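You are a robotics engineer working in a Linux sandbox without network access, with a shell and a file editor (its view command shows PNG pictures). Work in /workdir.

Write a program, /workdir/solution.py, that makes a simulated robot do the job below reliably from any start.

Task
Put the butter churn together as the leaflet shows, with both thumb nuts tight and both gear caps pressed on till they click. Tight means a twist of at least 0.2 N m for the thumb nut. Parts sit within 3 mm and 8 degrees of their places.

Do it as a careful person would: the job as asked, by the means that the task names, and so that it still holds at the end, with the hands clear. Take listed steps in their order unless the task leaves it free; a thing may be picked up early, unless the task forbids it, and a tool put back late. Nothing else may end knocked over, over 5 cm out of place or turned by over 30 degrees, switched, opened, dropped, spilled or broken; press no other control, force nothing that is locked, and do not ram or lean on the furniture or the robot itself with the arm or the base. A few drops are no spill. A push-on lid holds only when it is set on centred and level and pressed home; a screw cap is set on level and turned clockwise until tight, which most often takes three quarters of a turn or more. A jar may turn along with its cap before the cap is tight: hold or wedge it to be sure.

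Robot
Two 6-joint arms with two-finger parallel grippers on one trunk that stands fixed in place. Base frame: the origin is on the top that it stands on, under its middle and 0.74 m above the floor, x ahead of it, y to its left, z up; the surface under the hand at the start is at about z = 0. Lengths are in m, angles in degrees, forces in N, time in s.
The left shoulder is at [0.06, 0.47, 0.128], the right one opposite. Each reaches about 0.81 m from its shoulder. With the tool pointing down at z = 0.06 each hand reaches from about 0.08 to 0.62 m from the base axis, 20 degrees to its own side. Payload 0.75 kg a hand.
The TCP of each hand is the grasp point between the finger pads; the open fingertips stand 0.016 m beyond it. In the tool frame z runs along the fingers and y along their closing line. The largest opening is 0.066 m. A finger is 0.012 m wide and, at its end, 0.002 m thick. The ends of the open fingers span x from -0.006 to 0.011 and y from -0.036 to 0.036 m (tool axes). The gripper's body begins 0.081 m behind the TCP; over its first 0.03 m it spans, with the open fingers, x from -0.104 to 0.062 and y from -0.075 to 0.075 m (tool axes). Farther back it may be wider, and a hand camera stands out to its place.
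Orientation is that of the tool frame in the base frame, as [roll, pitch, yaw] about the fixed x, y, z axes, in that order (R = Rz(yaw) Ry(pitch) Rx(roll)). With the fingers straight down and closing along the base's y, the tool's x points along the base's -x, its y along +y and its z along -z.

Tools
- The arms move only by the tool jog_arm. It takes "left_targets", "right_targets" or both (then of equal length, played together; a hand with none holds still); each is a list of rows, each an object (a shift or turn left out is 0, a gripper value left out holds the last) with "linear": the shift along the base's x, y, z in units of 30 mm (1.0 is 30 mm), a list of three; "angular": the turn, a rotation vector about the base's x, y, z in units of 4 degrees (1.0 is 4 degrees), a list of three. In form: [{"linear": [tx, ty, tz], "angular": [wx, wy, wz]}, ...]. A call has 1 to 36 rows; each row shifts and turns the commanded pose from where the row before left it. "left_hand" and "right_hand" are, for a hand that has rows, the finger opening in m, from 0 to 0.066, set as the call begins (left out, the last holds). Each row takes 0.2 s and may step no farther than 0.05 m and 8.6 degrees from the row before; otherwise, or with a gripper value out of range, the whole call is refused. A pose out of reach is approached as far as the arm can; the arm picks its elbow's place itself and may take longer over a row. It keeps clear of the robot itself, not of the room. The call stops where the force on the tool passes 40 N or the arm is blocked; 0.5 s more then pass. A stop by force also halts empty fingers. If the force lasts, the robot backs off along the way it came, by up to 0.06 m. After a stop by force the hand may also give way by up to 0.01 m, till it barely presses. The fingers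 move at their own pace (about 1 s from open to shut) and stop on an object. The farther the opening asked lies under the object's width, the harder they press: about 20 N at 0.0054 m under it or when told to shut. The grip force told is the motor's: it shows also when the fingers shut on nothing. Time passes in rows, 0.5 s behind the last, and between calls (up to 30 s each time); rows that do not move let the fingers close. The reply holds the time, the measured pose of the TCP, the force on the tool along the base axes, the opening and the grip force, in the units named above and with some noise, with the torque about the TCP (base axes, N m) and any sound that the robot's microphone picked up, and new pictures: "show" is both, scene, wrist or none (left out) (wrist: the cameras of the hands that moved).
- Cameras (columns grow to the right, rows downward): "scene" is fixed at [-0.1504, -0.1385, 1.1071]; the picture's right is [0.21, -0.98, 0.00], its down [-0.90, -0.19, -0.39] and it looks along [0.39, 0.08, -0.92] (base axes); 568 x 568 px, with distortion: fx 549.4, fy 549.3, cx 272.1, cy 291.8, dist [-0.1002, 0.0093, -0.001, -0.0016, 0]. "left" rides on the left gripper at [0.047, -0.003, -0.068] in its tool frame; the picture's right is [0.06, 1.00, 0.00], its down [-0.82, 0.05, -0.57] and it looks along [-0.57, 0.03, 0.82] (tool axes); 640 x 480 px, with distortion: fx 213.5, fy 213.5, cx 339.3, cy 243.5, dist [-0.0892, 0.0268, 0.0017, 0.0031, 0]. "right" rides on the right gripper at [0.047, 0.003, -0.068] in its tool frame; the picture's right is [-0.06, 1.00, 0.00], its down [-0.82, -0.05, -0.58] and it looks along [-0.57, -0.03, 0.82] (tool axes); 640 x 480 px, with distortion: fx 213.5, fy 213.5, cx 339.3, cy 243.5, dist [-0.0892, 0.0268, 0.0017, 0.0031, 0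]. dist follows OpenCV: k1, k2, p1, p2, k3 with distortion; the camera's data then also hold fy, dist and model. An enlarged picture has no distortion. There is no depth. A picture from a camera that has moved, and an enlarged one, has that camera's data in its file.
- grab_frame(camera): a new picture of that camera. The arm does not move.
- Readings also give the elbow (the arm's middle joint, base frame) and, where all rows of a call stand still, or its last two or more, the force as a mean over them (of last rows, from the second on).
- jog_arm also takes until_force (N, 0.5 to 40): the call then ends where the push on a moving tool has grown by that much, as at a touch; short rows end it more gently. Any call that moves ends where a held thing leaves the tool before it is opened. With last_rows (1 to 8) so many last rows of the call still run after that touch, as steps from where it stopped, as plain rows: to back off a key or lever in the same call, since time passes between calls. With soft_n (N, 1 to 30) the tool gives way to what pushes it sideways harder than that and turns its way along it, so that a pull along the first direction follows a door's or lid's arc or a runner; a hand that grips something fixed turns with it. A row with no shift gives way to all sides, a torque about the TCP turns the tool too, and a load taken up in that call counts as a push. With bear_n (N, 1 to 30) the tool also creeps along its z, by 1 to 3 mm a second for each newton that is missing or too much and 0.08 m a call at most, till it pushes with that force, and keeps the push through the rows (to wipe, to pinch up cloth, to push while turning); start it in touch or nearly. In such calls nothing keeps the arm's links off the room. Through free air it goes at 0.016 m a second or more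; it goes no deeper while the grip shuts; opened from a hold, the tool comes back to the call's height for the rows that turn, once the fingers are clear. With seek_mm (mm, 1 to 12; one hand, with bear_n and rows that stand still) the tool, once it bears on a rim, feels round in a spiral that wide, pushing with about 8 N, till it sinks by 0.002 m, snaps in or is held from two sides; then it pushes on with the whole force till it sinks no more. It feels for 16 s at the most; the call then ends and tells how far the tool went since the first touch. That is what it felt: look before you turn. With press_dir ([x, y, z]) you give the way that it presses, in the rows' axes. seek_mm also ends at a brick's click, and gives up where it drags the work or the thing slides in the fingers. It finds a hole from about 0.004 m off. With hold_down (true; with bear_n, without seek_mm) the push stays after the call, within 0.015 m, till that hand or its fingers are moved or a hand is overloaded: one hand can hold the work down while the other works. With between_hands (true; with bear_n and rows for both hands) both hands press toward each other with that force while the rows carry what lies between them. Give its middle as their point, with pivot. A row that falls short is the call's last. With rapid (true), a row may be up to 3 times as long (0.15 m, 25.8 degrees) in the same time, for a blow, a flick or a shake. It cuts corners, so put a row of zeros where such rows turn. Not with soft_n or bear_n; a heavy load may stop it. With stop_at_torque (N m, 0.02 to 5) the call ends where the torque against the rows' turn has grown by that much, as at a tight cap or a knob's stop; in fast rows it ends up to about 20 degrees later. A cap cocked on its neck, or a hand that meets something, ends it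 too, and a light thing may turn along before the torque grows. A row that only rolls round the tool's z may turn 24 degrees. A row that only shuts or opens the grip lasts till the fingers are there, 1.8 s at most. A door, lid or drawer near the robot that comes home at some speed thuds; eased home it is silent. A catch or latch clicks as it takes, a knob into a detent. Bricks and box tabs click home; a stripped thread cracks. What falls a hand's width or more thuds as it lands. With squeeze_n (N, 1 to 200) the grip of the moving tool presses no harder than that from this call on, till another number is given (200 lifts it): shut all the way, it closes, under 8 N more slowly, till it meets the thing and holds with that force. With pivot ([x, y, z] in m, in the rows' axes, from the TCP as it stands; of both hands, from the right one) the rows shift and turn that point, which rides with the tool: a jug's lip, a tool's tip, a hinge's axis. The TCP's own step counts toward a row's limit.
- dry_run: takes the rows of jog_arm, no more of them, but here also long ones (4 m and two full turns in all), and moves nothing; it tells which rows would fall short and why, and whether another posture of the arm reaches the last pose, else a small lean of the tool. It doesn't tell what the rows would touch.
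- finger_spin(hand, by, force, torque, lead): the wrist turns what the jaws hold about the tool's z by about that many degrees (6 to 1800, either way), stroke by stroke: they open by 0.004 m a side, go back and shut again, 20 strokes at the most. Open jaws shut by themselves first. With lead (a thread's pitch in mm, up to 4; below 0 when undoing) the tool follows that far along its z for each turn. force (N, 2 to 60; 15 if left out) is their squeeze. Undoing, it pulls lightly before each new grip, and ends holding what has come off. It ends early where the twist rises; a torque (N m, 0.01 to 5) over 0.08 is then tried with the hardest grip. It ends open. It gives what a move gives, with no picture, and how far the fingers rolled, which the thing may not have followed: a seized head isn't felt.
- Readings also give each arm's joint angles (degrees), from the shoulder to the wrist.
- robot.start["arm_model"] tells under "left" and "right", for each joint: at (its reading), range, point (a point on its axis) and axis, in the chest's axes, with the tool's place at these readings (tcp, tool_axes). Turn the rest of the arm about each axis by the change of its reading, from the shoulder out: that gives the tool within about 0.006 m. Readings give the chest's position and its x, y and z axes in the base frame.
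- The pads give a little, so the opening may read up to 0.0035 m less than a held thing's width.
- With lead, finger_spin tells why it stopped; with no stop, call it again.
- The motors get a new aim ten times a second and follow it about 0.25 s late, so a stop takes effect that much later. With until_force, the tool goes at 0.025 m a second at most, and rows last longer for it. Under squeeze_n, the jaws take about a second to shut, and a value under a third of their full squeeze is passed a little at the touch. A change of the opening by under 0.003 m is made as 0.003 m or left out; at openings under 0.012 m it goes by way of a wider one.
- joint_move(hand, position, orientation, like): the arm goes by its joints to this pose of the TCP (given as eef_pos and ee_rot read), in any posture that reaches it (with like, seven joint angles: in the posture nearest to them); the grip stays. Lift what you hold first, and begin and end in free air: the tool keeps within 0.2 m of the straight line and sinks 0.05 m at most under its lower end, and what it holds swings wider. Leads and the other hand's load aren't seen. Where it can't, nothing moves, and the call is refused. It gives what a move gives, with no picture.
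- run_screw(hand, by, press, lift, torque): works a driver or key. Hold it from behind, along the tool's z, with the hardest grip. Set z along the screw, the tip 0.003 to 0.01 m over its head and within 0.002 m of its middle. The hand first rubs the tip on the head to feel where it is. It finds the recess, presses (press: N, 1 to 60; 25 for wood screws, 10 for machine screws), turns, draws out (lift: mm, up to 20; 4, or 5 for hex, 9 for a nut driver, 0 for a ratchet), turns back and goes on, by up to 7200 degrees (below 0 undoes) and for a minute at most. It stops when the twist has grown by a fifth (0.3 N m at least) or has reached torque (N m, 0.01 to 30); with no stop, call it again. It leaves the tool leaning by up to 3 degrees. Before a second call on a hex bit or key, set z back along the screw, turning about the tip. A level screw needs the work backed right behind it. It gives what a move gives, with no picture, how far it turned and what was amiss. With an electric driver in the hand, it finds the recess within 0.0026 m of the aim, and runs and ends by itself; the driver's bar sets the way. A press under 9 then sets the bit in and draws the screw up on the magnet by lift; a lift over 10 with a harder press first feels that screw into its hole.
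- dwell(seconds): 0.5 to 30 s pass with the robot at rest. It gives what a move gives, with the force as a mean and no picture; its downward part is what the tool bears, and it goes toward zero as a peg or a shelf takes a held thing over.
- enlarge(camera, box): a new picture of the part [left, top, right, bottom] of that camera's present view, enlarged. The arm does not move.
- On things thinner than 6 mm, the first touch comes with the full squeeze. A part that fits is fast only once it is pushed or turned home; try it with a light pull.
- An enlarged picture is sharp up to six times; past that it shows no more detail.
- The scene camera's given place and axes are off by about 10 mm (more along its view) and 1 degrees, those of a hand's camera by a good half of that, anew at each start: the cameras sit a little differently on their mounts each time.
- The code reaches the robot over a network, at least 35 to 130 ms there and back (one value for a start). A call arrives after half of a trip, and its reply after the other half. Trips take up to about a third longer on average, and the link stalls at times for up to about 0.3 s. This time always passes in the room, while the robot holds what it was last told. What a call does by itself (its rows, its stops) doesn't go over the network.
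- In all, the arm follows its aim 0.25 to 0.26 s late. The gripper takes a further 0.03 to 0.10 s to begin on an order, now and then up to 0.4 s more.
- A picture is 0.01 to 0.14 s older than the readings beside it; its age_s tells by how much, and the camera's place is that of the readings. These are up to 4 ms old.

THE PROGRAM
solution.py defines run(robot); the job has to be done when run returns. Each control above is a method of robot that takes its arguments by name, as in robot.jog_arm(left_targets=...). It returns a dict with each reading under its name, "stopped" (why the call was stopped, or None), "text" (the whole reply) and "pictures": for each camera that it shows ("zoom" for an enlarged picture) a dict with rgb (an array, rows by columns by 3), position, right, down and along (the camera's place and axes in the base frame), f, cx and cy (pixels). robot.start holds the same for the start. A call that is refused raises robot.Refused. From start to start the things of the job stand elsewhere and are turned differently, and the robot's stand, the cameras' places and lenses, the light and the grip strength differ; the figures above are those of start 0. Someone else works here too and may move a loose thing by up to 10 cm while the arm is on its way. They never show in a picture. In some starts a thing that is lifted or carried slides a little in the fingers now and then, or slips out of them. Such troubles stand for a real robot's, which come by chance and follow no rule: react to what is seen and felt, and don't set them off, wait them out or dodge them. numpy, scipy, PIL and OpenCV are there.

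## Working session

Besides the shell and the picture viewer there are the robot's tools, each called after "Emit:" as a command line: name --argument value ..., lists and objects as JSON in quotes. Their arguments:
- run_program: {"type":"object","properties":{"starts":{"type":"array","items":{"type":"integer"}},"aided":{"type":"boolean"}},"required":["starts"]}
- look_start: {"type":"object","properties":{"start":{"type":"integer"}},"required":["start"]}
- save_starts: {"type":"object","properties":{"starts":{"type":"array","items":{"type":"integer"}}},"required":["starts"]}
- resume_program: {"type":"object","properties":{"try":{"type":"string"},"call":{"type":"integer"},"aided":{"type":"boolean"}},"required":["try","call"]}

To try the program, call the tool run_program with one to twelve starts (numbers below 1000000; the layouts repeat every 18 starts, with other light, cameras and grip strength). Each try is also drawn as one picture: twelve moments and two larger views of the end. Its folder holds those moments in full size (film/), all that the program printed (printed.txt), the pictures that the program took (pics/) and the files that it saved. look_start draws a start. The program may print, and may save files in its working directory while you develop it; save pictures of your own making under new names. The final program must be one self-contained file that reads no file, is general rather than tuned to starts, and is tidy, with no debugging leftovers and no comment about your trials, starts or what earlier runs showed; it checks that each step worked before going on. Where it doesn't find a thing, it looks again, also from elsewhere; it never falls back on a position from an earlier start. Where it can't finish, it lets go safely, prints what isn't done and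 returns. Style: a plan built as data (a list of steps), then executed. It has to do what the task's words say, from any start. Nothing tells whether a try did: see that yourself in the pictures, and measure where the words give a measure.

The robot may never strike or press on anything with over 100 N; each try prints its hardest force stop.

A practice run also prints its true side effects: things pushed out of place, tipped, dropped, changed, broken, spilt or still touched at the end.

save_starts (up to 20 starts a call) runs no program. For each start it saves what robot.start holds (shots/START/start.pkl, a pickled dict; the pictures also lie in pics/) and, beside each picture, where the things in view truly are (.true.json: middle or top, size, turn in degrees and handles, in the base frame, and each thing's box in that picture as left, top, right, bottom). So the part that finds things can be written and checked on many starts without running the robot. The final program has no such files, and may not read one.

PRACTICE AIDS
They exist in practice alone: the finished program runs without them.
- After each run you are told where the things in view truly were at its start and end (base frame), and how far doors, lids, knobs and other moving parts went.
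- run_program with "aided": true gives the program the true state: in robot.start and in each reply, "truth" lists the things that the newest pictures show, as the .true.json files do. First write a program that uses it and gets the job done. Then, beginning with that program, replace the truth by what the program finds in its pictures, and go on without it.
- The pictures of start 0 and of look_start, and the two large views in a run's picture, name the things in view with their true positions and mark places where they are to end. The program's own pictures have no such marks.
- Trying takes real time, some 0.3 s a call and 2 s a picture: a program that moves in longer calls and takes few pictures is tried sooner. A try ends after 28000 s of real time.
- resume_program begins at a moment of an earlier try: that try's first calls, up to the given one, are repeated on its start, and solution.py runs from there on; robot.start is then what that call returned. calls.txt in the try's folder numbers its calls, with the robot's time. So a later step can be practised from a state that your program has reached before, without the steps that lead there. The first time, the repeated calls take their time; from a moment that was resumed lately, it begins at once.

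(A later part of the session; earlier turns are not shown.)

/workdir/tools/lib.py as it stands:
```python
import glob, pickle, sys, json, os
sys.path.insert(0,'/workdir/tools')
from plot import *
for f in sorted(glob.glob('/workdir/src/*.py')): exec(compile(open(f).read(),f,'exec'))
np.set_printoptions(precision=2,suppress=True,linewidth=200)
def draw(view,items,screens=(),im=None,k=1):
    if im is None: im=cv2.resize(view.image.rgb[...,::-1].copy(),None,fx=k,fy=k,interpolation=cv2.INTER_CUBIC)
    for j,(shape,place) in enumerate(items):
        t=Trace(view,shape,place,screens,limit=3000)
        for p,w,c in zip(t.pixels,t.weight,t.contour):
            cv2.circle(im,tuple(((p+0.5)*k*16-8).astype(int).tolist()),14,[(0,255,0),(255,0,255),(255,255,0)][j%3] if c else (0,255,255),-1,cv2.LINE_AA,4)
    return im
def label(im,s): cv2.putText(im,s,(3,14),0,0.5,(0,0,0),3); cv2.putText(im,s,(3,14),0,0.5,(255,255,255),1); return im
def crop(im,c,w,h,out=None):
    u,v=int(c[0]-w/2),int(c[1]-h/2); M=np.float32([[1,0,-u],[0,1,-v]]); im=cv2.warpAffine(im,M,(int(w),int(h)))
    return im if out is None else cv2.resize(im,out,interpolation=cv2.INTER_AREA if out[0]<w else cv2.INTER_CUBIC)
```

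```bash
cd /workdir && cat src/80_hands.py src/90_job.py
```

```text
# ---------------------------------------------------------------- taking and setting down

class Descent:
    """Lowers a tool on the plumb line through its goal. The arm is soft, so it has met something
    when it falls behind its command and reads more than the force of its own friction."""

    def __init__(self, arm, goal):
        self.arm, self.goal = arm, goal
        self.behind = self.friction = 0.0

    @property
    def height(self):
        return self.arm.tool[2, 3] - self.goal[2, 3]

    @property
    def astray(self):
        return np.linalg.norm(self.arm.tool[:2, 3] - self.goal[:2, 3])

    @property
    def push(self):
        return self.arm.force[2] - self.friction

    def step(self, down, steering):
        before, miss = self.height, change(self.arm.tool, self.goal)
        self.arm.nudge(np.r_[steering * miss[:2], -down], 0.5 * miss[3:] * (steering > 0))
        self.behind = max(0.0, self.behind + down - (before - self.height))
        if before - self.height > 0.7 * down > 1:
            self.friction = np.clip(self.arm.force[2], 0, 6)
        if np.linalg.norm(self.arm.force) > 25:
            self.arm.nudge(0.6 * self.arm.force)
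            raise Setback(f"the {self.arm.name} hand has met something")

    def approach(self, height, within):
        """Comes down through free air to that height, and at most `within` mm off the line."""
        for retreat in (10, 10, 0):
            for _ in range(16):
                room = self.height - height
                if room < 1.5 and self.astray < within or room < -1:
                    break
                self.step(np.clip(room / (1.5 if self.astray < within else 3), 0, 10), 0.6)
            self.behind = 0.0
            if self.astray < within + 4 * (not retreat):
                return self.arm.relax()
            self.arm.nudge(retreat * Z)
        raise Setback(f"the {self.arm.name} hand does not get above its goal")

    def sink(self, height, stride=3.0, patience=8.0):
        """Goes on down to that height; False if something stops the tool first."""
        while self.height > height + 0.4:
            if self.push > patience or self.behind > (patience if self.push > 2 else 12):
                return False
            self.step(np.clip(self.height - height + 0.5, 1.5, stride), 0.5 * (self.push < 2.5))
            self.behind *= 0.9
        return True

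    def wiggle(self, point, degrees):
        """Turns to and fro about the plumb line through that point, and keeps the push meanwhile."""
        arm, before = self.arm, self.height
        arm.follow([arm.told(pose(point) @ turn(Z, degrees * np.sin(phase)) @ pose(-point) @ arm.tool)
                    for phase in np.linspace(0, 2 * np.pi, 21)[1:]])
        self.behind = max(0.0, self.behind - (before - self.height))

    def ease(self, extra=0.0):
        self.arm.nudge((self.behind + extra) * Z)
        self.behind = 0.0


def headroom(thing):
    """How far above its grip the tool has to be for the fingertips to clear the part."""
    return apply(thing.place, thing.kind.hull.corners)[:, 2].max() + 8 - apply(thing.place, thing.kind.grip)[2]


def overlooking(point):
    return [upright(point, azimuth, lean) for azimuth in range(-180, 180, 20) for lean in (0, 20, 40)]


def look_at(scene, thing, way):
    """Looks closely at a loose part, if there is a way to take it then from above that grip."""
    if way.arm:
        arm, hover = way.arm, shift(z=headroom(thing) + 20) @ thing.place @ inverse(way.grip)
    else:
        arm, hover = Planner(scene, thing).best_pose(overlooking(thing.middle + (thing.kind.size + 45) * Z), 0, 66)
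    scene.travel(arm, hover, 66)
    measure_loose(scene, arm, thing, hover)


def sight_posts(scene, lid, way):
    """The lid will hide the posts from the camera, so its hand measures them beforehand, from where
    it is to set the lid on."""
    arm, stand, screens = way.arm, scene.fitted(STAND)[0], [(LID.shape, lid.place)]
    hover = arm.raised(way.end @ inverse(way.grip), max(churn_top(scene) + 40, lid.middle[2] + 60))
    scene.travel(arm, hover, 66)
    overview = arm.picture(apply(stand.place, 100 * Z), 110)
    measure_churn(scene, [overview], 2, 15, screens)
    studs = apply(stand.place, [(x, 0, STUD_TOP - 5) for x in (POST_SPAN, -POST_SPAN)])
    views = stereo(scene, arm, hover, churn_shape(scene), stand.place, studs, 32)
    measure_churn(scene, [overview, *views], 1, 6, screens)


def lift_clear(scene, arm):
    """Lifts the held part straight up, off any guide that it may be on."""
    thing = arm.load
    corners, obstacles = apply(arm.tool @ thing.grip, thing.kind.hull.corners), scene.obstacles()
    below = np.linalg.norm(obstacles[:, :2] - corners[:, :2].mean(0), axis=1) < thing.kind.radius
    rise = np.max(obstacles[below, 2], initial=0) + 15 - corners[:, 2].min()
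    arm.go(shift(z=np.clip(rise, 20, 140)) @ arm.tool, 8)


def take(scene, thing, way):
    """Pinches the part and lifts it."""
    arm, tool, rise = way.arm, thing.place @ inverse(way.grip), headroom(thing)
    scene.misses.append((thing.kind, arm, tool))
    scene.travel(arm, shift(z=rise + 16) @ tool, way.jaws)
    thing.seen_by = None
    descent = Descent(arm, tool)
    descent.approach(rise, 1.5)
    if not descent.sink(-0.2, 6) and descent.height > 2.5:
        raise Setback(f"the fingers met something beside the {thing.kind.name}")
    descent.ease()
    thing.origin, thing.grip, arm.load = thing.place, inverse(arm.tool) @ thing.place, thing
    arm.grip(0)
    if not measure_load(arm):
        let_go(arm, arm.tool[2, 3] + rise + 16)
        raise Setback(f"the {thing.kind.name} cannot be made out in the fingers")
    lift_clear(scene, arm)


def let_go(arm, height):
    """Opens the fingers a little and draws them straight up to that height."""
    width = arm.load.kind.width if arm.load else arm.opening
    arm.unload()
    arm.grip(width + 8)
    arm.go(shift(z=max(height - arm.tool[2, 3], 10)) @ arm.tool, 12)


def set_down(scene, arm, end, within=np.inf):
    """Sets the held part down and lets go; False if it is stopped more than `within` mm too high."""
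    scene.travel(arm, shift(z=42) @ end @ inverse(arm.load.grip))
    for offset in ((0, 0), *polar(2, np.arange(4) * 90)):
        measure_load(arm)
        descent = Descent(arm, shift(*offset) @ end @ inverse(arm.load.grip))
        descent.approach(24, 1.2)
        descent.sink(6, 4)
        descent.sink(-8, patience=5)
        if descent.height < within:
            descent.ease()
            let_go(arm, arm.tool[2, 3] + 35)
            return True
        descent.ease(16)
    return False


def set_down_at_once(arm):
    """Lowers the held part where the hand is, till it rests on something, and lets go."""
    descent = Descent(arm, shift(z=-arm.tool[2, 3]) @ arm.tool)
    descent.sink(0, 5)
    descent.ease()
    let_go(arm, arm.tool[2, 3] + 40)


def put_aside(scene, arm, seat):
    """Puts the held part back where it stood or, if it did not stand or has slid, on a bare spot."""
    lift_clear(scene, arm)
    thing, place = arm.load, seat.place(scene)
    planner, home = Planner(scene, thing), thing.origin
    stood = angle_between(home[:3, 2], Z) < 8 and home[2, 3] < PLATE_TOP + 5
    if stood and planner.best_end(arm, thing.grip, [(0, home, 30)])[0] < np.inf and set_down(scene, arm, home, 9):
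        return
    for spot in planner.spots(place):
        cost, end = planner.best_end(arm, thing.grip, planner.ends_anyhow(spot, place, thing.grip))
        if cost < np.inf and arm.reaches(end @ inverse(thing.grip)):
            break
    else:
        end = home
    set_down(scene, arm, end)


def fetch(scene, seat):
    """Takes a part for that seat in a grip that suits it, setting it down on the way where that
    helps. Gives the arm that holds it."""
    place = seat.place(scene)
    thing = min(scene.loose(seat.kind), key=lambda thing: gap(thing.place, place) + 1000 * thing.tries)
    thing.tries += 1
    sighted = [None]
    for _ in range(14):
        way = Planner(scene, thing).plan(seat)
        if thing.kind is LID and way.direct and way.arm not in sighted:
            sight_posts(scene, thing, way)
            sighted, thing.seen_by = [None, way.arm], None
        elif thing.seen_by is None or way.arm not in (thing.seen_by, None):
            look_at(scene, thing, way)
        elif way.arm:
            take(scene, thing, way)
            if way.direct:
                return way.arm
            set_down(scene, way.arm, way.end)
            scene.misses.pop()
        else:
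            break
    thing.seen_by = None
    raise Setback(f"no hand can bring the {thing.kind.name} to its place")


# ---------------------------------------------------------------- the job

@dataclass(eq=False)
class Step:
    words: str
    action: object
    seat: Seat


NUT_LEVEL = LID_LEVEL + LID_THICKNESS - 0.8
LEFT_POST = Seat(NUT, STAND, (-POST_SPAN, 0, NUT_LEVEL), 18.5, proud=11)
RIGHT_POST = Seat(NUT, STAND, (POST_SPAN, 0, NUT_LEVEL), 18.5, proud=11)
SHAFT_PIN = Seat(CAP, SHAFT, (0, 0, 122), 8)
AXLE_PIN = Seat(CAP, LID, (*AXLE, 28), 8)

PLAN = [
    Step("stand the shaft in the jar's bearing", put_on, Seat(SHAFT, STAND, (0, 0, BEARING_TOP - 20), 20)),
    Step("slide a paddle onto the shaft", put_on, Seat(PADDLE, SHAFT, (0, 0, 24), 106, drop=28)),
    Step("slide the spacer onto the shaft", put_on, Seat(SPACER, SHAFT, (0, 0, 46), 84, drop=24)),
    Step("slide the other paddle onto the shaft", put_on, Seat(PADDLE, SHAFT, (0, 0, 60), 70, drop=12)),
    Step("set the lid onto the posts", put_on, Seat(LID, STAND, (0, 0, LID_LEVEL), 24.5)),
    Step("set a thumb nut onto the left post", put_on, LEFT_POST),
    Step("tighten the left thumb nut", tighten, LEFT_POST),
    Step("set the other thumb nut onto the right post", put_on, RIGHT_POST),
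    Step("tighten the right thumb nut", tighten, RIGHT_POST),
    Step("slide the bushing into the lid", put_on, Seat(BUSHING, SHAFT, (0, 0, 92.2), 37.8, proud=6)),
    Step("set the small gear onto the shaft", put_on, Seat(GEAR, SHAFT, (0, 0, 108.6), 21.4)),
    Step("set the crank wheel onto the lid's axle", put_on, Seat(WHEEL, LID, (*AXLE, BOSS_TOP), 22.8)),
    Step("set a gear cap onto the shaft", put_on, SHAFT_PIN),
    Step("press the shaft's cap home", press, SHAFT_PIN),
    Step("set the other gear cap onto the axle", put_on, AXLE_PIN),
    Step("press the axle's cap home", press, AXLE_PIN),
]
DOUBTS_FOR_A_STEP, SETBACKS_FOR_A_STEP, SETBACKS_IN_ALL, BUMPS_IN_ALL = 3, 12, 30, 3


def free_hands(scene, seat):
    """Sets down what a hand holds, and draws a hand that is at work up and away."""
    for arm in scene.arms:
        if arm.load:
            put_aside(scene, arm, seat)
        elif scene.travel_room(arm, arm.tool, scene.obstacles()) < 12:
            let_go(arm, arm.tool[2, 3] + 40)


def open_steps(scene, done):
    """The steps still to do; a part that has come off has to be put on again."""
    return [step for step in PLAN if step not in done or step.seat not in scene.seated]


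def run(robot):
    scene, done, setbacks, bumps, lost = Scene(robot), [], [], 0, True
    while steps := open_steps(scene, done):
        step = steps[0]
        if setbacks.count(step) >= SETBACKS_FOR_A_STEP or len(setbacks) >= SETBACKS_IN_ALL or bumps >= BUMPS_IN_ALL:
            break
        try:
            free_hands(scene, step.seat)
            if lost:
                survey(scene, [seat.kind for seat in {later.seat for later in steps} - {*scene.seated}])
            lost = False
            step.action(scene, step.seat)
            done.append(step)
            print(f"done: {step.words}")
        except (Setback, robot.Refused) as trouble:
            print(f"setback ({step.words}): {trouble}")
            setbacks.append(step)
            bumps += isinstance(trouble, Bump)
            lost = lost or isinstance(trouble, Lost)
            if isinstance(trouble, Doubt) and setbacks.count(step) >= DOUBTS_FOR_A_STEP:
                done.append(step)
                print(f"not proven: {step.words}")
    finish(scene, steps)


def finish(scene, steps):
    """Empties and parks the hands, and tells what is not done."""
    for attempt in range(5):
        with suppress(Setback, scene.robot.Refused):
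            for arm in scene.arms:
                if arm.load and attempt >= 2:
                    set_down_at_once(arm)
            free_hands(scene, (steps or PLAN)[0].seat)
            for arm in scene.arms:
                scene.park(arm)
            break
    for step in steps:
        print(f"not done: {step.words}")
```

```bash
cd /workdir && cat src/60_scene.py src/40_arm.py
```

```text
# ---------------------------------------------------------------- the table and the ways over it

@dataclass(eq=False)
class Thing:
    """A part. While an arm holds it, `grip` is its pose in that arm's tool frame and `origin` where it
    lay. It is `seen_by` the arm that has measured it since it was last touched, and `fitted` once
    it has been seen on its seat. A cap has `clicked` once it was heard to go home."""

    kind: Kind
    place: np.ndarray
    grip: np.ndarray = None
    origin: np.ndarray = None
    fitted: bool = False
    clicked: bool = False
    seen_by: Arm = None
    tries: int = 0

    @property
    def middle(self):
        return apply(self.place, self.kind.middle)

    @property
    def tilt(self):
        return angle_between(self.place[:3, 2], Z)


def placed(frame, balls):
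    return np.c_[apply(frame, balls[:, :3]), balls[:, 3]]


BOARD_BALLS = {name: shape.balls() for name, shape in BOARDS.items()}
BOARD_BALLS["dasher board"] = np.vstack([BOARD_BALLS["dasher board"], HOLDER_SHAPE.balls()])
LEAFLET_BALLS = np.array([(0.454 * up + 6, y, 0.891 * up, 8) for up in range(0, 300, 14) for y in range(-210, 211, 15)])
MAST_BALLS = [(0, 0, z, 60 if z < 60 else 35) for z in range(0, 500, 20)]
FOOT_BALLS = [(60 + x, side * 470 + y, z, 10) for side in (1, -1) for radius, z in ((98, 10), (60, 45), (60, 70))
              for x, y in polar(radius, np.arange(0, 360, 8))]


class Scene:
    """What is known of the table: the fixed things, the parts and the arms."""

    def __init__(self, robot):
        self.robot = robot
        self.arms = [Arm(robot, "left"), Arm(robot, "right")]
        self.boards = {}
        self.clutter = np.zeros((0, 4))
        self.things = []
        self.seated = {}
        self.false_hints = []
        self.misses = []
        self.surveys = 0

    def fitted(self, kind=None):
        return [thing for thing in self.things if thing.fitted and kind in (None, thing.kind)]

    def loose(self, kind):
        return [thing for thing in self.things if thing.kind is kind and thing not in self.seated.values()]

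    def doubt(self, kind, arm, tool):
        """A cost for a grip that is like those that have failed."""
        return 4 * sum((other, hand) == (kind, arm) and twist(tried, tool) < 28 for other, hand, tried in self.misses)

    def letdowns(self, kind, point):
        """How often a close look has found no such part at that point."""
        return sum(other is kind and np.linalg.norm(hint - point) < 15 for other, hint in self.false_hints)

    def homeward(self, point):
        """The level direction from the point to the nearer shoulder."""
        return unit(min(((arm.linkage.shoulder - point) * [1, 1, 0] for arm in self.arms), key=np.linalg.norm))

    def obstacles(self, *without):
        boards = [placed(place, BOARD_BALLS[name]) for name, place in self.boards.items()]
        parts = [placed(thing.place, thing.kind.balls) for thing in self.things
                 if thing.grip is None and thing not in without]
        return np.vstack([MAST_BALLS, FOOT_BALLS, self.clutter, *boards, *parts])

    def ground(self, points):
        """The height of the table, board or plate under the points."""
        heights = np.zeros(np.shape(points)[:-1])
        slabs = [(place, BOARD_SIZES[name], BOARD_HEIGHT) for name, place in self.boards.items()]
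        for place, size, top in slabs + [(stand.place, PLATE_SIZE, PLATE_TOP) for stand in self.fitted(STAND)]:
            heights[np.all(np.abs(apply(inverse(place), points)[..., :2]) < np.array(size) / 2, -1)] = top
        return heights

    def rested(self, kind, place):
        """That place raised or lowered till the part touches the ground, if it is near the ground."""
        points = apply(place, kind.balls[:, :3])
        height = np.min(points[:, 2] - kind.balls[:, 3] * (kind is SHAFT) - self.ground(points))
        return shift(z=-height * (height < 12)) @ place

    def bears(self, kind, place, *without):
        """Whether a part could rest in that place: balanced on the ground, or against something."""
        points, middle = apply(place, kind.hull.corners), apply(place, kind.middle)
        lowest, obstacles = points[points[:, 2].argmin()], self.obstacles(*without)
        feet = cv2.convexHull(np.float32(points[points[:, 2] < lowest[2] + 3, :2]))
        balanced = cv2.pointPolygonTest(feet, middle[:2], True) > -6 and abs(lowest[2] - self.ground(lowest)) < 7
        propped = np.min(kind.hull.distance(apply(inverse(place), obstacles[:, :3])) - obstacles[:, 3]) < 5
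        return lowest[2] > -7 and (balanced or propped)

    def room(self, hulls, frame, obstacles):
        """How far those solids are from the nearest obstacle or from the ground."""
        corners = apply(frame, np.vstack([hull.corners for hull in hulls]))
        near = obstacles[np.all((obstacles[:, :3] > corners.min(0) - 70) & (obstacles[:, :3] < corners.max(0) + 70), 1)]
        local = apply(inverse(frame), near[:, :3])
        return min(np.min(corners[:, 2] - self.ground(corners)),
                   *(np.min(hull.distance(local) - near[:, 3], initial=40) for hull in hulls))

    def body_room(self, arm, tool, obstacles):
        upper, fore, _ = arm.linkage.frames(arm.angles(tool))
        tall = obstacles[obstacles[:, 2] > 90]
        links = [self.room([ARM_LINK], link, tall) for link in (upper, fore)]
        return min(self.room(GRIPPER_BODY, tool, obstacles), *links)

    def travel_room(self, arm, tool, obstacles):
        opening = round(max(arm.opening, arm.jaws))
        rooms = [self.body_room(arm, tool, obstacles), self.room(fingers(opening), tool, obstacles)]
        if arm.load:
            rooms.append(self.room([arm.load.kind.hull], tool @ arm.load.grip, obstacles))
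        return min(rooms)

    def route(self, arm, goal):
        """The lowest way to the goal that keeps clear of everything, as legs of joint angles."""
        obstacles = self.obstacles()
        ends = [arm.tool, goal]
        rooms = [self.travel_room(arm, end, obstacles) for end in ends]
        best, best_margin = None, -np.inf
        heights = 0, 80, 120, 160, 200, 240, 280, 310
        for height, inward, ahead in (*product(heights, (0, 90), [0]), *product(heights, [0], [270])):
            high = [arm.raised(shift(max(ahead - end[0, 3], 0) * (ahead > 0)) @ end, height, inward) for end in ends]
            stops = [arm.angles(end) for end in (ends[0], *high, goal)]
            legs = [arm.sweep(a, b) for a, b in zip(stops, stops[1:]) if np.abs(b - a).max() > 0.01]
            margin = np.inf
            for angles in sum(legs, []):
                tool = arm.linkage.tool(angles + arm.offsets)
                needed = min(25, *(room + 0.2 * gap(tool, end) - 2 for room, end in zip(rooms, ends)))
                margin = min(margin, (self.travel_room(arm, tool, obstacles) - needed) / max(needed, 8))
                if margin < min(best_margin, 0):
                    break
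            if margin > best_margin:
                best, best_margin = legs, margin
            if margin >= 0:
                break
        if best_margin < -1:
            raise Setback(f"the {arm.name} arm has no free way")
        return best

    def travel(self, arm, goal, jaws=None):
        """Takes the arm to the goal, once the other arm is out of the way."""
        self.park(self.arms[arm is self.arms[0]])
        self.move(arm, goal, jaws)

    def move(self, arm, goal, jaws=None):
        if jaws is not None:
            arm.jaws = jaws
        for _ in range(3):
            readings = [arm.linkage.tool(angles) for leg in self.route(arm, goal) for angles in leg + leg[-1:]]
            arm.follow(readings or [arm.reading], jaws)
            if gap(arm.tool, goal) < 25 and twist(arm.tool, goal) < 8:
                return
        raise Setback(f"the {arm.name} arm did not get where it was going")

    def park(self, arm):
        goal = upright((240, np.sign(arm.linkage.shoulder[1]) * 540, 260))
        if gap(arm.tool, goal) > 30:
            self.move(arm, goal, 66)


# ---------------------------------------------------------------- arms

ELBOW_ROOM = 566


class Linkage:
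    """An arm's geometry. Its six angles, in degrees, are waist, shoulder and elbow, then roll,
    pitch and spin of the wrist; all are zero when the arm points straight ahead."""

    TOOL = pose(axes=np.array([[0, 0, 1.0], [0, 1, 0], [-1, 0, 0]]))

    def __init__(self, model, chest_height):
        points = np.array(model["point"]) * 1000
        tcp = np.array(model["tcp"]) * 1000
        self.shoulder = points[1] + chest_height * Z
        self.upper, self.fore, self.hand = np.linalg.norm(np.diff([*points[[1, 3, 5]], tcp], axis=0), axis=1)
        start = self.angles(pose(tcp + chest_height * Z, np.array(model["tool_axes"]).T))
        real = [0, 1, 3, 4, 5, 6]
        self.limits = np.array(model["range"])[real]
        self.limits[1:3] += (start - np.array(model["at"])[real])[1:3, None]
        self.limits[4, 1] -= 5

    def frames(self, angles):
        """The frames of upper arm, forearm and tool."""
        upper = pose(self.shoulder) @ turn(Z, angles[0]) @ turn(Y, angles[1])
        fore = upper @ shift(x=self.upper) @ turn(Y, angles[2]) @ turn(X, angles[3])
        wrist = fore @ shift(x=self.fore) @ turn(Y, angles[4]) @ turn(X, angles[5])
        return upper, fore, wrist @ shift(x=self.hand) @ self.TOOL

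    def tool(self, angles):
        return self.frames(angles)[2]

    def angles(self, tool):
        x, y, z = tool[:3, 3] - self.hand * tool[:3, 2] - self.shoulder
        bend = np.arccos(np.clip((x * x + y * y + z * z - self.upper ** 2 - self.fore ** 2)
                                 / (2 * self.upper * self.fore), -1, 1))
        rise = (np.arctan2(z, np.hypot(x, y))
                + np.arctan2(self.fore * np.sin(bend), self.upper + self.fore * np.cos(bend)))
        waist = np.arctan2(y, x)
        rest = (rotation(waist * Z) @ rotation((bend - rise) * Y)).T @ tool[:3, :3] @ self.TOOL[:3, :3].T
        return np.degrees([waist, -rise, bend, np.arctan2(rest[1, 0], -rest[2, 0]),
                           np.arccos(np.clip(rest[0, 0], -1, 1)), np.arctan2(rest[0, 1], rest[0, 2])])

    def slack(self, angles):
        """About how many degrees the arm is from a joint's end, from full stretch, from a straight
        wrist, and from an elbow that sticks out over the table's end."""
        elbow = self.shoulder[1] + self.upper * np.cos(np.radians(angles[1])) * np.sin(np.radians(angles[0]))
        return min(np.min(angles - self.limits[:, 0]), np.min(self.limits[:, 1] - angles),
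                   (angles[2] - 20) / 2, angles[4] - 12, 100 - abs(angles[3]), (ELBOW_ROOM - abs(elbow)) / 4)


class Arm:
    """One arm with its hand camera. Poses are true ones unless they are called readings; `aim` is
    the direction that the fingers are told to have."""

    SAG = 1.35

    def __init__(self, robot, name):
        self.robot, self.name = robot, name
        self.linkage = Linkage(robot.start["arm_model"][name], round(1000 * robot.start["chest position"][2]))
        self.offsets = np.zeros(6)
        self.flange = np.eye(4)
        self.lens = View(robot.start["pictures"][name])
        self.clicks = 0
        self.note(robot.start)
        self.mount = self.told_mount = inverse(self.reading) @ self.lens.frame
        self.mount_score = 0.0
        self.aim = self.unsagged()
        self.jaws = self.opening
        self.load = None

    def note(self, reply):
        axes = Rotation.from_euler("xyz", reply[f"{self.name}_ee_rot"], degrees=True).as_matrix()
        self.reading = pose(1000 * np.array(reply[f"{self.name}_eef_pos"]), axes)
        self.force = np.array(reply[f"{self.name}_wrist_force"])
        self.opening = 1000 * reply[f"{self.name}_opening"]
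        return self.listen(reply)

    def listen(self, reply):
        heard = [line for line in reply["text"].splitlines() if line.startswith("heard")]
        self.clicks += any("click" in line or "snap" in line for line in heard)
        return reply

    def unsagged(self):
        """The direction that the fingers would have if the joints did not give under the arm's weight."""
        hinge = np.cross(Z, self.reading[:3, 3] - self.linkage.shoulder)
        return apply(turn(hinge, -self.SAG), self.reading[:3, 2])

    def unload(self):
        if self.load:
            self.load.place = self.tool @ self.load.grip
            self.load.grip = self.load = None

    def true(self, reading):
        return self.linkage.tool(self.linkage.angles(reading) + self.offsets) @ self.flange

    def angles(self, tool):
        """The angles that the motors read when the tool truly is at that pose."""
        return self.linkage.angles(tool @ inverse(self.flange)) - self.offsets

    def told(self, tool):
        return self.linkage.tool(self.angles(tool))

    @property
    def tool(self):
        return self.true(self.reading)

    def slack(self, tool):
        return self.linkage.slack(self.angles(tool))

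    def reaches(self, tool):
        """Whether the arm can take that pose; close to its own base the robot is asked, with a margin."""
        slack = self.slack(tool)
        if slack < 2 or self.angles(tool)[2] < 130:
            return slack >= 2
        inward = unit((self.linkage.shoulder - tool[:3, 3]) * [1, 1, 0])
        here, there = self.linkage.angles(self.reading), self.angles(pose(10 * inward - 6 * Z) @ tool)
        stops = [self.linkage.tool(here + share * (there - here)) for share in np.linspace(0, 1, 7)]
        steps = [change(*pair) for pair in zip(stops, stops[1:])]
        return "fall short" not in self.robot.dry_run(**{f"{self.name}_targets": as_rows(steps)})["text"]

    def raised(self, tool, height, inward=0.0):
        """That pose at least so high, and drawn toward the shoulder as asked or as reach demands."""
        home = (self.linkage.shoulder - tool[:3, 3]) * [1, 1, 0]
        inward = min(inward, max(np.linalg.norm(home) - 220, 0))
        for extra in range(0, 200, 10):
            result = pose(max(height - tool[2, 3], 0) * Z + (inward + extra) * unit(home)) @ tool
            if self.slack(result) > min(3, self.slack(tool) - 0.01):
                return result
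        return tool

    def sweep(self, first, last):
        """Joint angles from first to last, in steps that a row can take."""
        shares = np.linspace(0, 1, 7)
        tools = [self.linkage.tool(first + share * (last - first)) for share in shares]
        count = int(6 * max(max(gap(a, b) / 36, twist(a, b) / 7.5) for a, b in zip(tools, tools[1:]))) + 1
        return [first + (last - first) * (i + 1) / count for i in range(count)]

    def play(self, steps, jaws=None, **options):
        """Moves the command by the steps, one for each row: a shift and a rotation vector in base
        axes. Tells whether the rows were ended by the twist that was asked for."""
        if jaws is not None:
            self.jaws = float(np.clip(jaws, 0, 66))
            options[f"{self.name}_hand"] = self.jaws / 1000
        for batch in np.split(np.array(steps), range(36, len(steps), 36)):
            reply = self.note(self.robot.jog_arm(**{f"{self.name}_targets": as_rows(batch)}, **options))
            if reply["stopped"] or "out of reach" in reply["text"]:
                return self.ended_early(reply["stopped"] or "")
            for step in batch:
                self.aim = rotation(step[3:]) @ self.aim
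        return False

    def ended_early(self, reason):
        self.aim = self.unsagged()
        twisted, slipped = "the torque grew" in reason, "left the tool" in reason
        if slipped and self.load:
            self.unload()
            raise Lost(f"a part slipped out of the {self.name} hand")
        if reason and not twisted and not slipped:
            raise Bump(f"the {self.name} arm was stopped: {reason}")
        return twisted

    def follow(self, readings, jaws=None):
        self.play([change(*pair) for pair in zip([self.reading] + readings, readings)], jaws)

    def go(self, goal, stride):
        """Moves straight toward the goal, by as much as the tool is short of it."""
        self.follow(between(self.reading, self.told(goal), stride))

    def nudge(self, way, spin=(0, 0, 0)):
        self.play([np.r_[limited(way, 40), limited(spin, np.radians(5))]])

    def relax(self):
        """Takes back the sideways pull that was needed to overcome the joints' friction."""
        self.nudge(limited(0.5 * self.force * [1, 1, 0], 3.5))

    def settle(self, goal, within):
        """Works the tool through the joints' friction to a goal close by."""
        for _ in range(8):
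            if gap(self.tool, goal) > within:
                self.nudge(*np.split(0.8 * change(self.tool, goal), 2))
        self.relax()

    def back_off(self):
        """Takes a push away, till the tool begins to rise."""
        height = self.reading[2, 3]
        for _ in range(12):
            if self.reading[2, 3] < height + 3:
                self.nudge(10 * Z)

    @property
    def spin(self):
        return self.linkage.angles(self.reading)[5]

    def roll(self, degrees, stride, way=(0, 0, 0), **options):
        """Turns the hand about its own axis, clockwise as seen from the wrist, and shifts it meanwhile."""
        count = int(abs(degrees) / stride) + 1
        return self.play([np.r_[way, self.aim * np.radians(degrees)] / count] * count, **options)

    def hold(self, rows, **options):
        self.play(np.zeros((rows, 6)), **options)

    def grip(self, jaws):
        """Opens or shuts the fingers and waits for them."""
        self.hold(2 + int(abs(jaws - self.opening) / 15), jaws=jaws)

    def picture(self, around=None, radius=0.0):
        """A new picture, if asked enlarged to a ball round that point."""
        if around is None:
            picture = self.listen(self.robot.grab_frame(camera=self.name))["pictures"][self.name]
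        else:
            self.lens.frame = self.tool @ self.mount
            half = np.clip(radius * self.lens.scale(around), 40, 230) * np.array([4 / 3, 1])
            size = np.array([self.lens.width, self.lens.height])
            middle = np.clip(self.lens.project(around), half, size - half)
            box = np.r_[middle - half, middle + half].round().astype(int).tolist()
            picture = self.listen(self.robot.enlarge(camera=self.name, box=box))["pictures"]["zoom"]
        view = View(picture)
        view.arm, view.reading = self, view.frame @ inverse(self.told_mount)
        view.screens = self.screens(self.posed(view).tool)
        return view

    def survey_picture(self):
        """A new picture of the whole view, with the fingers marked on it."""
        view = self.picture()
        view.cover(fingers(round(self.opening)), view.tool)
        view.screens = view.screens[len(fingers(0)):]
        return view

    def screens(self, tool):
        """What rides with the hand and hides things from its camera."""
        load = [(self.load.kind.shape, tool @ self.load.grip)] if self.load else []
        return [(finger, tool) for finger in fingers(round(self.opening))] + load

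    def foreseen(self, tool):
        """The camera's view from that pose, without a picture."""
        view = copy(self.lens)
        view.frame, view.screens = tool @ self.mount, self.screens(tool)
        return view

    def posed(self, view):
        view.tool = self.true(view.reading)
        view.frame = view.tool @ self.mount
        return view


def as_rows(steps):
    return [{"linear": (step[:3] / 30).tolist(), "angular": (np.degrees(step[3:]) / 4).tolist()}
            for step in np.array(steps)]


def gap(first, second):
    return np.linalg.norm(first[:3, 3] - second[:3, 3])


def twist(first, second):
    """The angle of the turn from one pose to another."""
    return np.degrees(np.linalg.norm(change(first, second)[3:]))


def change(start, end):
    """The shift and the rotation vector, in base axes, from one pose to another."""
    return np.r_[end[:3, 3] - start[:3, 3], rotation_vector(end[:3, :3] @ start[:3, :3].T)]


def between(start, end, stride):
    """Poses along the straight way, the end included."""
    way, spin = np.split(change(start, end), 2)
    count = int(max(gap(start, end) / stride, twist(start, end) / 7)) + 1
    return [pose(start[:3, 3] + share * way, rotation(share * spin) @ start[:3, :3])
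            for share in np.arange(1, count + 1) / count]


def upright(position, azimuth=0.0, lean=0.0):
    """A tool pose with the fingers down. The camera looks toward the azimuth; a lean tips the
    fingers that way too."""
    return pose(position) @ turn(Z, azimuth) @ turn(Y, 180 - lean)
```

```bash
cd /workdir && cat tools/plans.py tools/lg.sh; ls runs/035_start55 | head -50; cat runs/035_start55/printed.txt | head -60; cat dev/short.py dev/full.py
```

```text
# offline: what the planner does in each layout (truth places, nominal arms)
exec(open('/workdir/tools/lib.py').read())
import time
exec(open('/workdir/dev/harness.py').read()); exec(open('/workdir/dev/watch.py').read()); print=_print
class R:
    def dry_run(s,**k): return {'text':''}
def layout(s):
    r=R(); r.start=pickle.load(open(f'/workdir/shots/{s}/start.pkl','rb')); T=json.load(open(f'/workdir/shots/{s}/pics/000_scene.true.json')); T=T if isinstance(T,list) else T['things']
    scene=Scene(r); scene.boards={t['name']:true_place(t) for t in T if t['name'] in BOARDS}
    for t in T:
        if t['name']=='churn stand': scene.things.insert(0,Thing(STAND,true_place(t),fitted=True))
        elif t['name'] in NAMES: scene.things.append(Thing(NAMES[t['name']],true_place(t)))
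        if t['name']=='churn leaflet': scene.clutter=placed(true_place(t)@turn(Z,90)@shift(-96),LEAFLET_BALLS)
    for t in scene.things:
        if t.kind not in (STAND,SHAFT): t.place[2,3]=scene.ground(t.place[None,:3,3])[0]
    return scene
def play(scene,seat,th):
    for _ in range(4):
        way=Planner(scene,th).plan(seat)
        if way.arm is None: break
        th.place=way.end
        if angle_between(th.place[:3,2],Z)<45: th.place=pose(np.r_[th.middle[:2],apply(th.place,th.kind.hull.corners)[:,2].min()])@turn(Z,heading(th.place))
        if way.direct: break
    p=seat.place(scene); th.place=pose(p[:3,3],way.end if way.arm else p); th.fitted=True; scene.seated[seat]=th
if __name__=='__main__':
  for s in map(int,sys.argv[1:]):
    scene=layout(s); print('layout',s,scene.things[0].place[:2,3])
    for seat in dict.fromkeys(SEATS):
        if scene.loose(seat.kind): play(scene,seat,scene.loose(seat.kind)[0])
#!/bin/bash
# lg.sh RUN START from to [width]
awk -v a=$3 -v b=$4 '{n=substr($1,2)+0; if (n>=a && n<=b) print}' /workdir/runs/$1_start$2/log.txt | sed -E 's/  +/ /g; s/\[ /[/g; s/ \]/]/g; s/\[( ?[a-z]+:[0-9.]+ ?)+\] [0-9.]+s//' | grep -v CHECKP | cut -c1-${5:-190}
calls.txt
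chart1.png
dbg
film
film.png
log.txt
pics
printed.txt
solution.py
state_0.pkl
state_1.pkl
state_2.pkl
survey1.pkl
174s setback (slide a paddle onto the shaft): the paddle sits askew in the fingers
230s setback (slide a paddle onto the shaft): the paddle has tipped in the fingers
477s setback (slide the other paddle onto the shaft): the paddle has tipped in the fingers
534s setback (slide the other paddle onto the shaft): the paddle has tipped in the fingers
589s setback (slide the other paddle onto the shaft): the paddle has tipped in the fingers
652s setback (slide the other paddle onto the shaft): the paddle has tipped in the fingers
718s setback (slide the other paddle onto the shaft): the paddle has tipped in the fingers
782s setback (slide the other paddle onto the shaft): the paddle has tipped in the fingers
850s setback (slide the other paddle onto the shaft): the paddle has tipped in the fingers
921s setback (slide the other paddle onto the shaft): the paddle has tipped in the fingers
982s setback (slide the other paddle onto the shaft): the paddle has tipped in the fingers
1045s setback (slide the other paddle onto the shaft): the paddle has tipped in the fingers
1105s setback (slide the other paddle onto the shaft): the paddle has tipped in the fingers
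1172s setback (slide the other paddle onto the shaft): the paddle has tipped in the fingers
1202s not done: slide the other paddle onto the shaft
end 1201.5 s 940 calls
SETBACKS_FOR_A_STEP, SETBACKS_IN_ALL = 3, 6
_run=run
def run(robot):
    import traceback
    try: _run(Proxy(robot))
    except Exception as e: log(traceback.format_exc()); _print('CRASH',repr(e))
    _print('end',Dev.clock,'s',Dev.calls,'calls')
```

```bash
cd /workdir && tools/lg.sh 035 55 100 330 230 | grep -v 'jog_arm\|enlarge\|grab' | head -120; cat runs/035_start56/printed.txt
```

```text
[103 147s] fit churn stand s=0.61 n=1152 d= [-0. 0.2 -1.4 0.1 -0.2 0.1] at [325.9 -51.7 -0.7] yaw -86 tilt 0.2
[103 147s] fit fitted shaft s=0.66 n=524 d= [-0. -0.1 0.4 0.4 -0.1 2.2] at [325.6 -51.6 25.7] yaw -84 tilt 0.4
[103 147s] INSPECT shaft height 0.4 miss [-0.1 0. 0.4] TRUE [325. -51. 91.] foot 26 yaw -173 tilt 0 TRUE [325. -51. 72.] foot 0 yaw -86 tilt 0
[103 147s] ## done: stand the shaft in the jar's bearing
[103 147s] STEP 1 slide a paddle onto the shaft
[103 147s] WAY paddle [209. 180. 9.] left cost 19.5 jaws 40 pick az -160 slant 10 slack 35 | end az -39 slant 20 slack 15 at [326. -52. 77.] 1.2s
[108 158s] loose paddle s=0.67 n=319 d= [-1.4 0.4 -0.4 0. -1.1 -0.3] mid [207.6 178.3 20.] yaw 66 tilt 13 TRUE [204. 177. 20.] foot -4 yaw 67 tilt 13 
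[108 158s] WAY paddle [208. 178. 20.] left cost 18.1 jaws 40 pick az -160 slant 9 slack 38 | end az -39 slant 20 slack 15 at [326. -52. 77.] 1.0s
[115 167s] approach 22.2 in 6: off [0.2 -0. 23.5] F [-0.4 -0.5 1.5] rot [-0.3 -0.2 0.1] open 39.9
[119 170s] sink -0.2 True in 4: off [0.4 -0.1 0.2] F [1.2 -0.5 1.2] rot [0.2 0.2 -0.2] open 39.9 behind 0.5
[122 173s] load paddle s=0.63 n=114 d= [-0.1 0.8 2.5 -2.9 6.9 -0.1] mid [209.5 179.6 21.8] yaw -24 tilt 5 open 23.5 grip 32.1 TRUE [206. 178. 22.] foot 5 yaw 67 tilt 5 
[123 174s] ## setback (slide a paddle onto the shaft): the paddle sits askew in the fingers
[126 179s] load paddle s=0.74 n=114 d= [-0. -0.1 0. -0.6 0.3 -0.] mid [169.1 36.8 55.2] yaw 60 tilt 2 open 23.5 grip 32.1 TRUE [168. 35. 56.] foot 42 yaw 151 tilt 3 
[133 185s] approach 24.0 in 7: off [0.3 0.5 23.3] F [-0.9 0.1 1.] rot [-0.2 0.1 -0.] open 23.5
[138 189s] sink 6.0 True in 5: off [1. 0.4 6.2] F [-0.1 0. 1.] rot [0.1 0.1 0.1] open 23.5 behind 1.0
[141 191s] sink -8.0 False in 3: off [0.9 -0.4 0.2] F [0.6 3.3 12.2] rot [-0.3 0. -0.] open 23.5 behind 3.4
[144 195s] STEP 1 slide a paddle onto the shaft
[146 195s] WAY paddle [281. 298. 21.] left cost 19.0 jaws 40 pick az -45 slant 19 slack 42 | end az 141 slant 20 slack 16 at [326. -52. 77.] 1.0s
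[151 203s] loose paddle s=0.74 n=326 d= [-3.4 2. -0.2 -0.3 0.5 0.5] mid [277.8 300. 23.] yaw 0 tilt 1 TRUE [276. 299. 23.] foot 12 yaw -89 tilt 0 
[153 203s] WAY paddle [278. 300. 23.] left cost 18.9 jaws 40 pick az -45 slant 21 slack 17 | end az -39 slant 20 slack 15 at [326. -52. 77.] 1.0s
[159 213s] approach 13.3 in 5: off [0.4 -0. 13.7] F [0. -0.3 1.7] rot [-0.2 -0.2 -0.2] open 39.9
[162 216s] sink -0.2 True in 3: off [0. 0.1 -1.] F [0.2 0. 1.2] rot [0.1 0.2 -0.1] open 39.9 behind 0.5
[165 218s] load paddle s=0.71 n=117 d= [-1.7 1.8 1. -0.3 -0.5 0.1] mid [276.3 302.4 23.2] yaw 0 tilt 1 open 24.1 grip 32.2 TRUE [274. 302. 23.] foot 12 yaw -89 tilt 0 
[168 224s] load paddle s=0.71 n=113 d= [0.8 -0.8 -0.4 -2.3 -2.5 0.2] mid [327. -45.8 189.8] yaw 6 tilt 4 open 23.5 grip 31.7 TRUE [328. -46. 190.] foot 175 yaw -84 tilt 3 
[172 228s] fit churn churn s=0.51 n=670 d= [-0.6 -0.7 0.4 0.2 -0. 0.2] at [325.2 -51.2 -0.3] yaw -86 tilt 0.2
[172 228s] fit fitted shaft s=0.57 n=396 d= [0.2 0.3 0.3 0.4 -0.4 0.3] at [325.2 -51.3 26.] yaw -83 tilt 0.5
[174 230s] load paddle s=0.70 n=110 d= [0.7 -0.6 -0.2 -1.7 -1.6 0.1] mid [315.5 -34.2 195.2] yaw 6 tilt 3 open 23.1 grip 32.1 TRUE [316. -34. 195.] foot 182 yaw -83 tilt 2 
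[174 230s] ## setback (slide a paddle onto the shaft): the paddle has tipped in the fingers
[177 235s] load paddle s=0.65 n=111 d= [-0. -0.1 0. -0.4 -0.1 -0.1] mid [278. 301.8 70.] yaw -0 tilt 1 open 23.1 grip 32.0 TRUE [276. 301. 70.] foot 58 yaw -90 tilt 1 
[184 241s] approach 24.0 in 7: off [0.2 -0.7 24.4] F [0.9 -0.2 1.3] rot [0.1 -0.1 -0.2] open 23.1
[189 245s] sink 6.0 True in 5: off [0.5 -0.1 5.5] F [-0.2 0.1 0.9] rot [0.2 0. 0.] open 23.1 behind 0.2
[192 248s] sink -8.0 False in 3: off [1.3 -0.9 0.6] F [-4.5 4.3 16.8] rot [-0.3 -0.2 -0.1] open 23.1 behind 3.7
[195 252s] STEP 1 slide a paddle onto the shaft
[195 252s] WAY paddle [166. 34. 11.] right cost 11.6 jaws 40 pick az 15 slant 10 slack 22 | end az 52 slant 10 slack 26 at [324. -51. 64.] 0.4s
[201 268s] loose paddle s=0.55 n=325 d= [-0.9 1.2 0.3 -0.3 -0.8 -0.4] mid [164.3 33.4 11.4] yaw 60 tilt 1 TRUE [165. 35. 11.] foot 0 yaw 150 tilt 0 
[201 268s] WAY paddle [164. 33. 11.] right cost 11.5 jaws 40 pick az 105 slant 10 slack 26 | end az 52 slant 10 slack 26 at [324. -51. 64.] 0.3s
[209 279s] approach 13.3 in 7: off [0.3 -0.2 14.] F [0.3 -0.7 1.4] rot [0. -0. 0.2] open 39.9
[212 282s] sink -0.2 True in 3: off [0.4 -0.1 -0.8] F [0.2 0.7 1.5] rot [-0.1 -0.1 0.] open 39.9 behind 0.0
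[215 284s] load paddle s=0.53 n=112 d= [1.3 -1.1 0.3 0.3 0.5 -0.8] mid [164.9 31.2 11.5] yaw -31 tilt 1 open 23.1 grip 32.5 TRUE [165. 34. 11.] foot 0 yaw 149 tilt 0 
[218 289s] load paddle s=0.59 n=112 d= [-0.1 0.2 0.1 0.5 0.4 0.5] mid [326.6 -40.4 200.9] yaw -82 tilt 3 open 23.1 grip 32.4 TRUE [328. -37. 200.] foot 187 yaw 98 tilt 2 
[222 293s] fit churn churn s=0.52 n=443 d= [2.6 -1.6 -0.6 0.2 0.1 -0.5] at [323.7 -53.9 -1.] yaw -86 tilt 0.2
[222 293s] fit fitted shaft s=0.61 n=272 d= [-0.5 -0.1 0. -0.2 0.4 -0.1] at [323.7 -53.6 25.4] yaw -84 tilt 0.4
[224 295s] load paddle s=0.56 n=112 d= [0. 0. -0.1 0. -0.1 0.] mid [326.6 -51.8 188.5] yaw -84 tilt 0 open 23.1 grip 31.8 TRUE [328. -49. 188.] foot 176 yaw 97 tilt 1 
[229 299s] approach 110.0 in 5: off [-0.5 -0.5 110.6] F [-0.6 -1.6 -0.8] rot [-0.2 0.1 0.] open 23.1
[235 304s] sink 102.0 True in 6: off [-0.3 -0. 102.4] F [1.9 2.6 0.7] rot [0.1 0. 0.1] open 23.1 behind 2.0
[263 326s] sink 14.0 True in 28: off [0. 0.2 13.9] F [0.2 0.8 1.4] rot [-0.1 0.1 -0.] open 23.0 behind 1.0
[264 327s] square? shaft 2.5 load 2.5
[264 327s] SQUARE load yaw 2.5 F [0.4 1.3 0.]
[271 335s] fit churn churn s=0.43 n=1118 d= [0.2 0.9 0.7 0.1 0.2 0.5] at [324.7 -54. -0.3] yaw -86 tilt 0.2
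[271 335s] fit fitted paddle s=0.53 n=293 d= [-0.8 -0. -0. 0.4 0.7 -0.2] at [324.3 -53.9 50.] yaw -84 tilt 0.8
[271 335s] INSPECT paddle height -0.0 miss [-0.1 0.8 -0.] TRUE [325. -52. 61.] foot 50 yaw 97 tilt 0 TRUE [325. -51. 72.] foot 0 yaw -86 tilt 0
[271 335s] ## done: slide a paddle onto the shaft
[271 335s] STEP 2 slide the spacer onto the shaft
[271 335s] WAY spacer [329. 93. 8.] left cost 19.4 jaws 40 pick az 91 slant 16 slack 31 | end az 97 slant 20 slack 16 at [324. -55. 84.] 3.9s
[277 355s] loose spacer s=0.77 n=199 d= [0.4 3.2 -3.3 32.9 3.2 -6.7] mid [330.1 93.1 13.2] yaw -5 tilt 37 TRUE [328. 95. 12.] foot 0 yaw 1 tilt 37 
[277 355s] WAY spacer [330. 93. 13.] left cost 27.6 jaws 40 pick az 69 slant 17 slack 22 | end az 157 slant 40 slack 23 at [324. -55. 96.] 13.5s
[284 379s] approach 20.4 in 6: off [0. 0.9 20.3] F [-1.3 1.1 -0.3] rot [0.1 -0.1 0.] open 39.9
[288 382s] sink -0.2 True in 4: off [0.1 -0.9 -0.4] F [0.4 -0.6 1.5] rot [-0.1 -0.1 0.] open 39.9 behind 2.0
[291 385s] load spacer s=0.69 n=113 d= [-0.6 -0. 0.5 1. 0.4 -0.] mid [328.3 93.6 13.4] yaw 3 tilt 38 open 22.6 grip 32.6 TRUE [327. 95. 12.] foot 0 yaw 2 tilt 39 
[295 398s] load spacer s=0.65 n=113 d= [-0. 0.1 -0.1 -0.1 0.3 -0.] mid [327.4 -58.2 200.1] yaw 98 tilt 3 open 22.6 grip 32.5 TRUE [326. -57. 198.] foot 191 yaw 96 tilt 3 
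[299 402s] fit churn churn s=0.52 n=635 d= [-1. 1.3 0.9 0.1 0. -0.1] at [325.9 -52.9 0.6] yaw -86 tilt 0.1
[299 402s] fit fitted shaft s=0.59 n=285 d= [0.1 -0.2 0.1 -0.1 -0.3 -0.8] at [325.7 -52.7 27.1] yaw -84 tilt 0.0
[301 404s] load spacer s=0.65 n=113 d= [-0. 0.1 0. 0.2 0. -0.] mid [332. -46.9 196.9] yaw 96 tilt 1 open 22.6 grip 32.2 TRUE [331. -46. 195.] foot 188 yaw 95 tilt 1 
[307 409s] approach 88.0 in 6: off [-0.4 -0.3 87.6] F [-1.3 0.4 -0.3] rot [-0. -0.1 -0.2] open 22.6
[312 413s] sink 80.0 True in 5: off [-0.4 -0.5 79.8] F [-0.6 -0.9 1.4] rot [0.1 0.1 0.2] open 22.6 behind 1.2
[328 426s] sink 24.0 True in 16: off [0.2 0.5 22.9] F [0.5 -1.1 1.2] rot [0.2 0. 0.1] open 22.6 behind 0.3
166s setback (slide a paddle onto the shaft): the paddle is not where it was seen
449s setback (slide the other paddle onto the shaft): the paddle has tipped in the fingers
511s setback (slide the other paddle onto the shaft): the paddle has tipped in the fingers
570s setback (slide the other paddle onto the shaft): the paddle has tipped in the fingers
623s setback (slide the other paddle onto the shaft): the paddle has tipped in the fingers
685s setback (slide the other paddle onto the shaft): the paddle has tipped in the fingers
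748s setback (slide the other paddle onto the shaft): the paddle has tipped in the fingers
762s setback (slide the other paddle onto the shaft): a part slipped out of the left hand
870s setback (slide the other paddle onto the shaft): the paddle has tipped in the fingers
937s setback (slide the other paddle onto the shaft): the paddle has tipped in the fingers
999s setback (slide the other paddle onto the shaft): the paddle has tipped in the fingers
1053s setback (slide the other paddle onto the shaft): the paddle has tipped in the fingers
1103s setback (slide the other paddle onto the shaft): a part slipped out of the left hand
1109s not done: slide the other paddle onto the shaft
end 1108.6 s 845 calls
```

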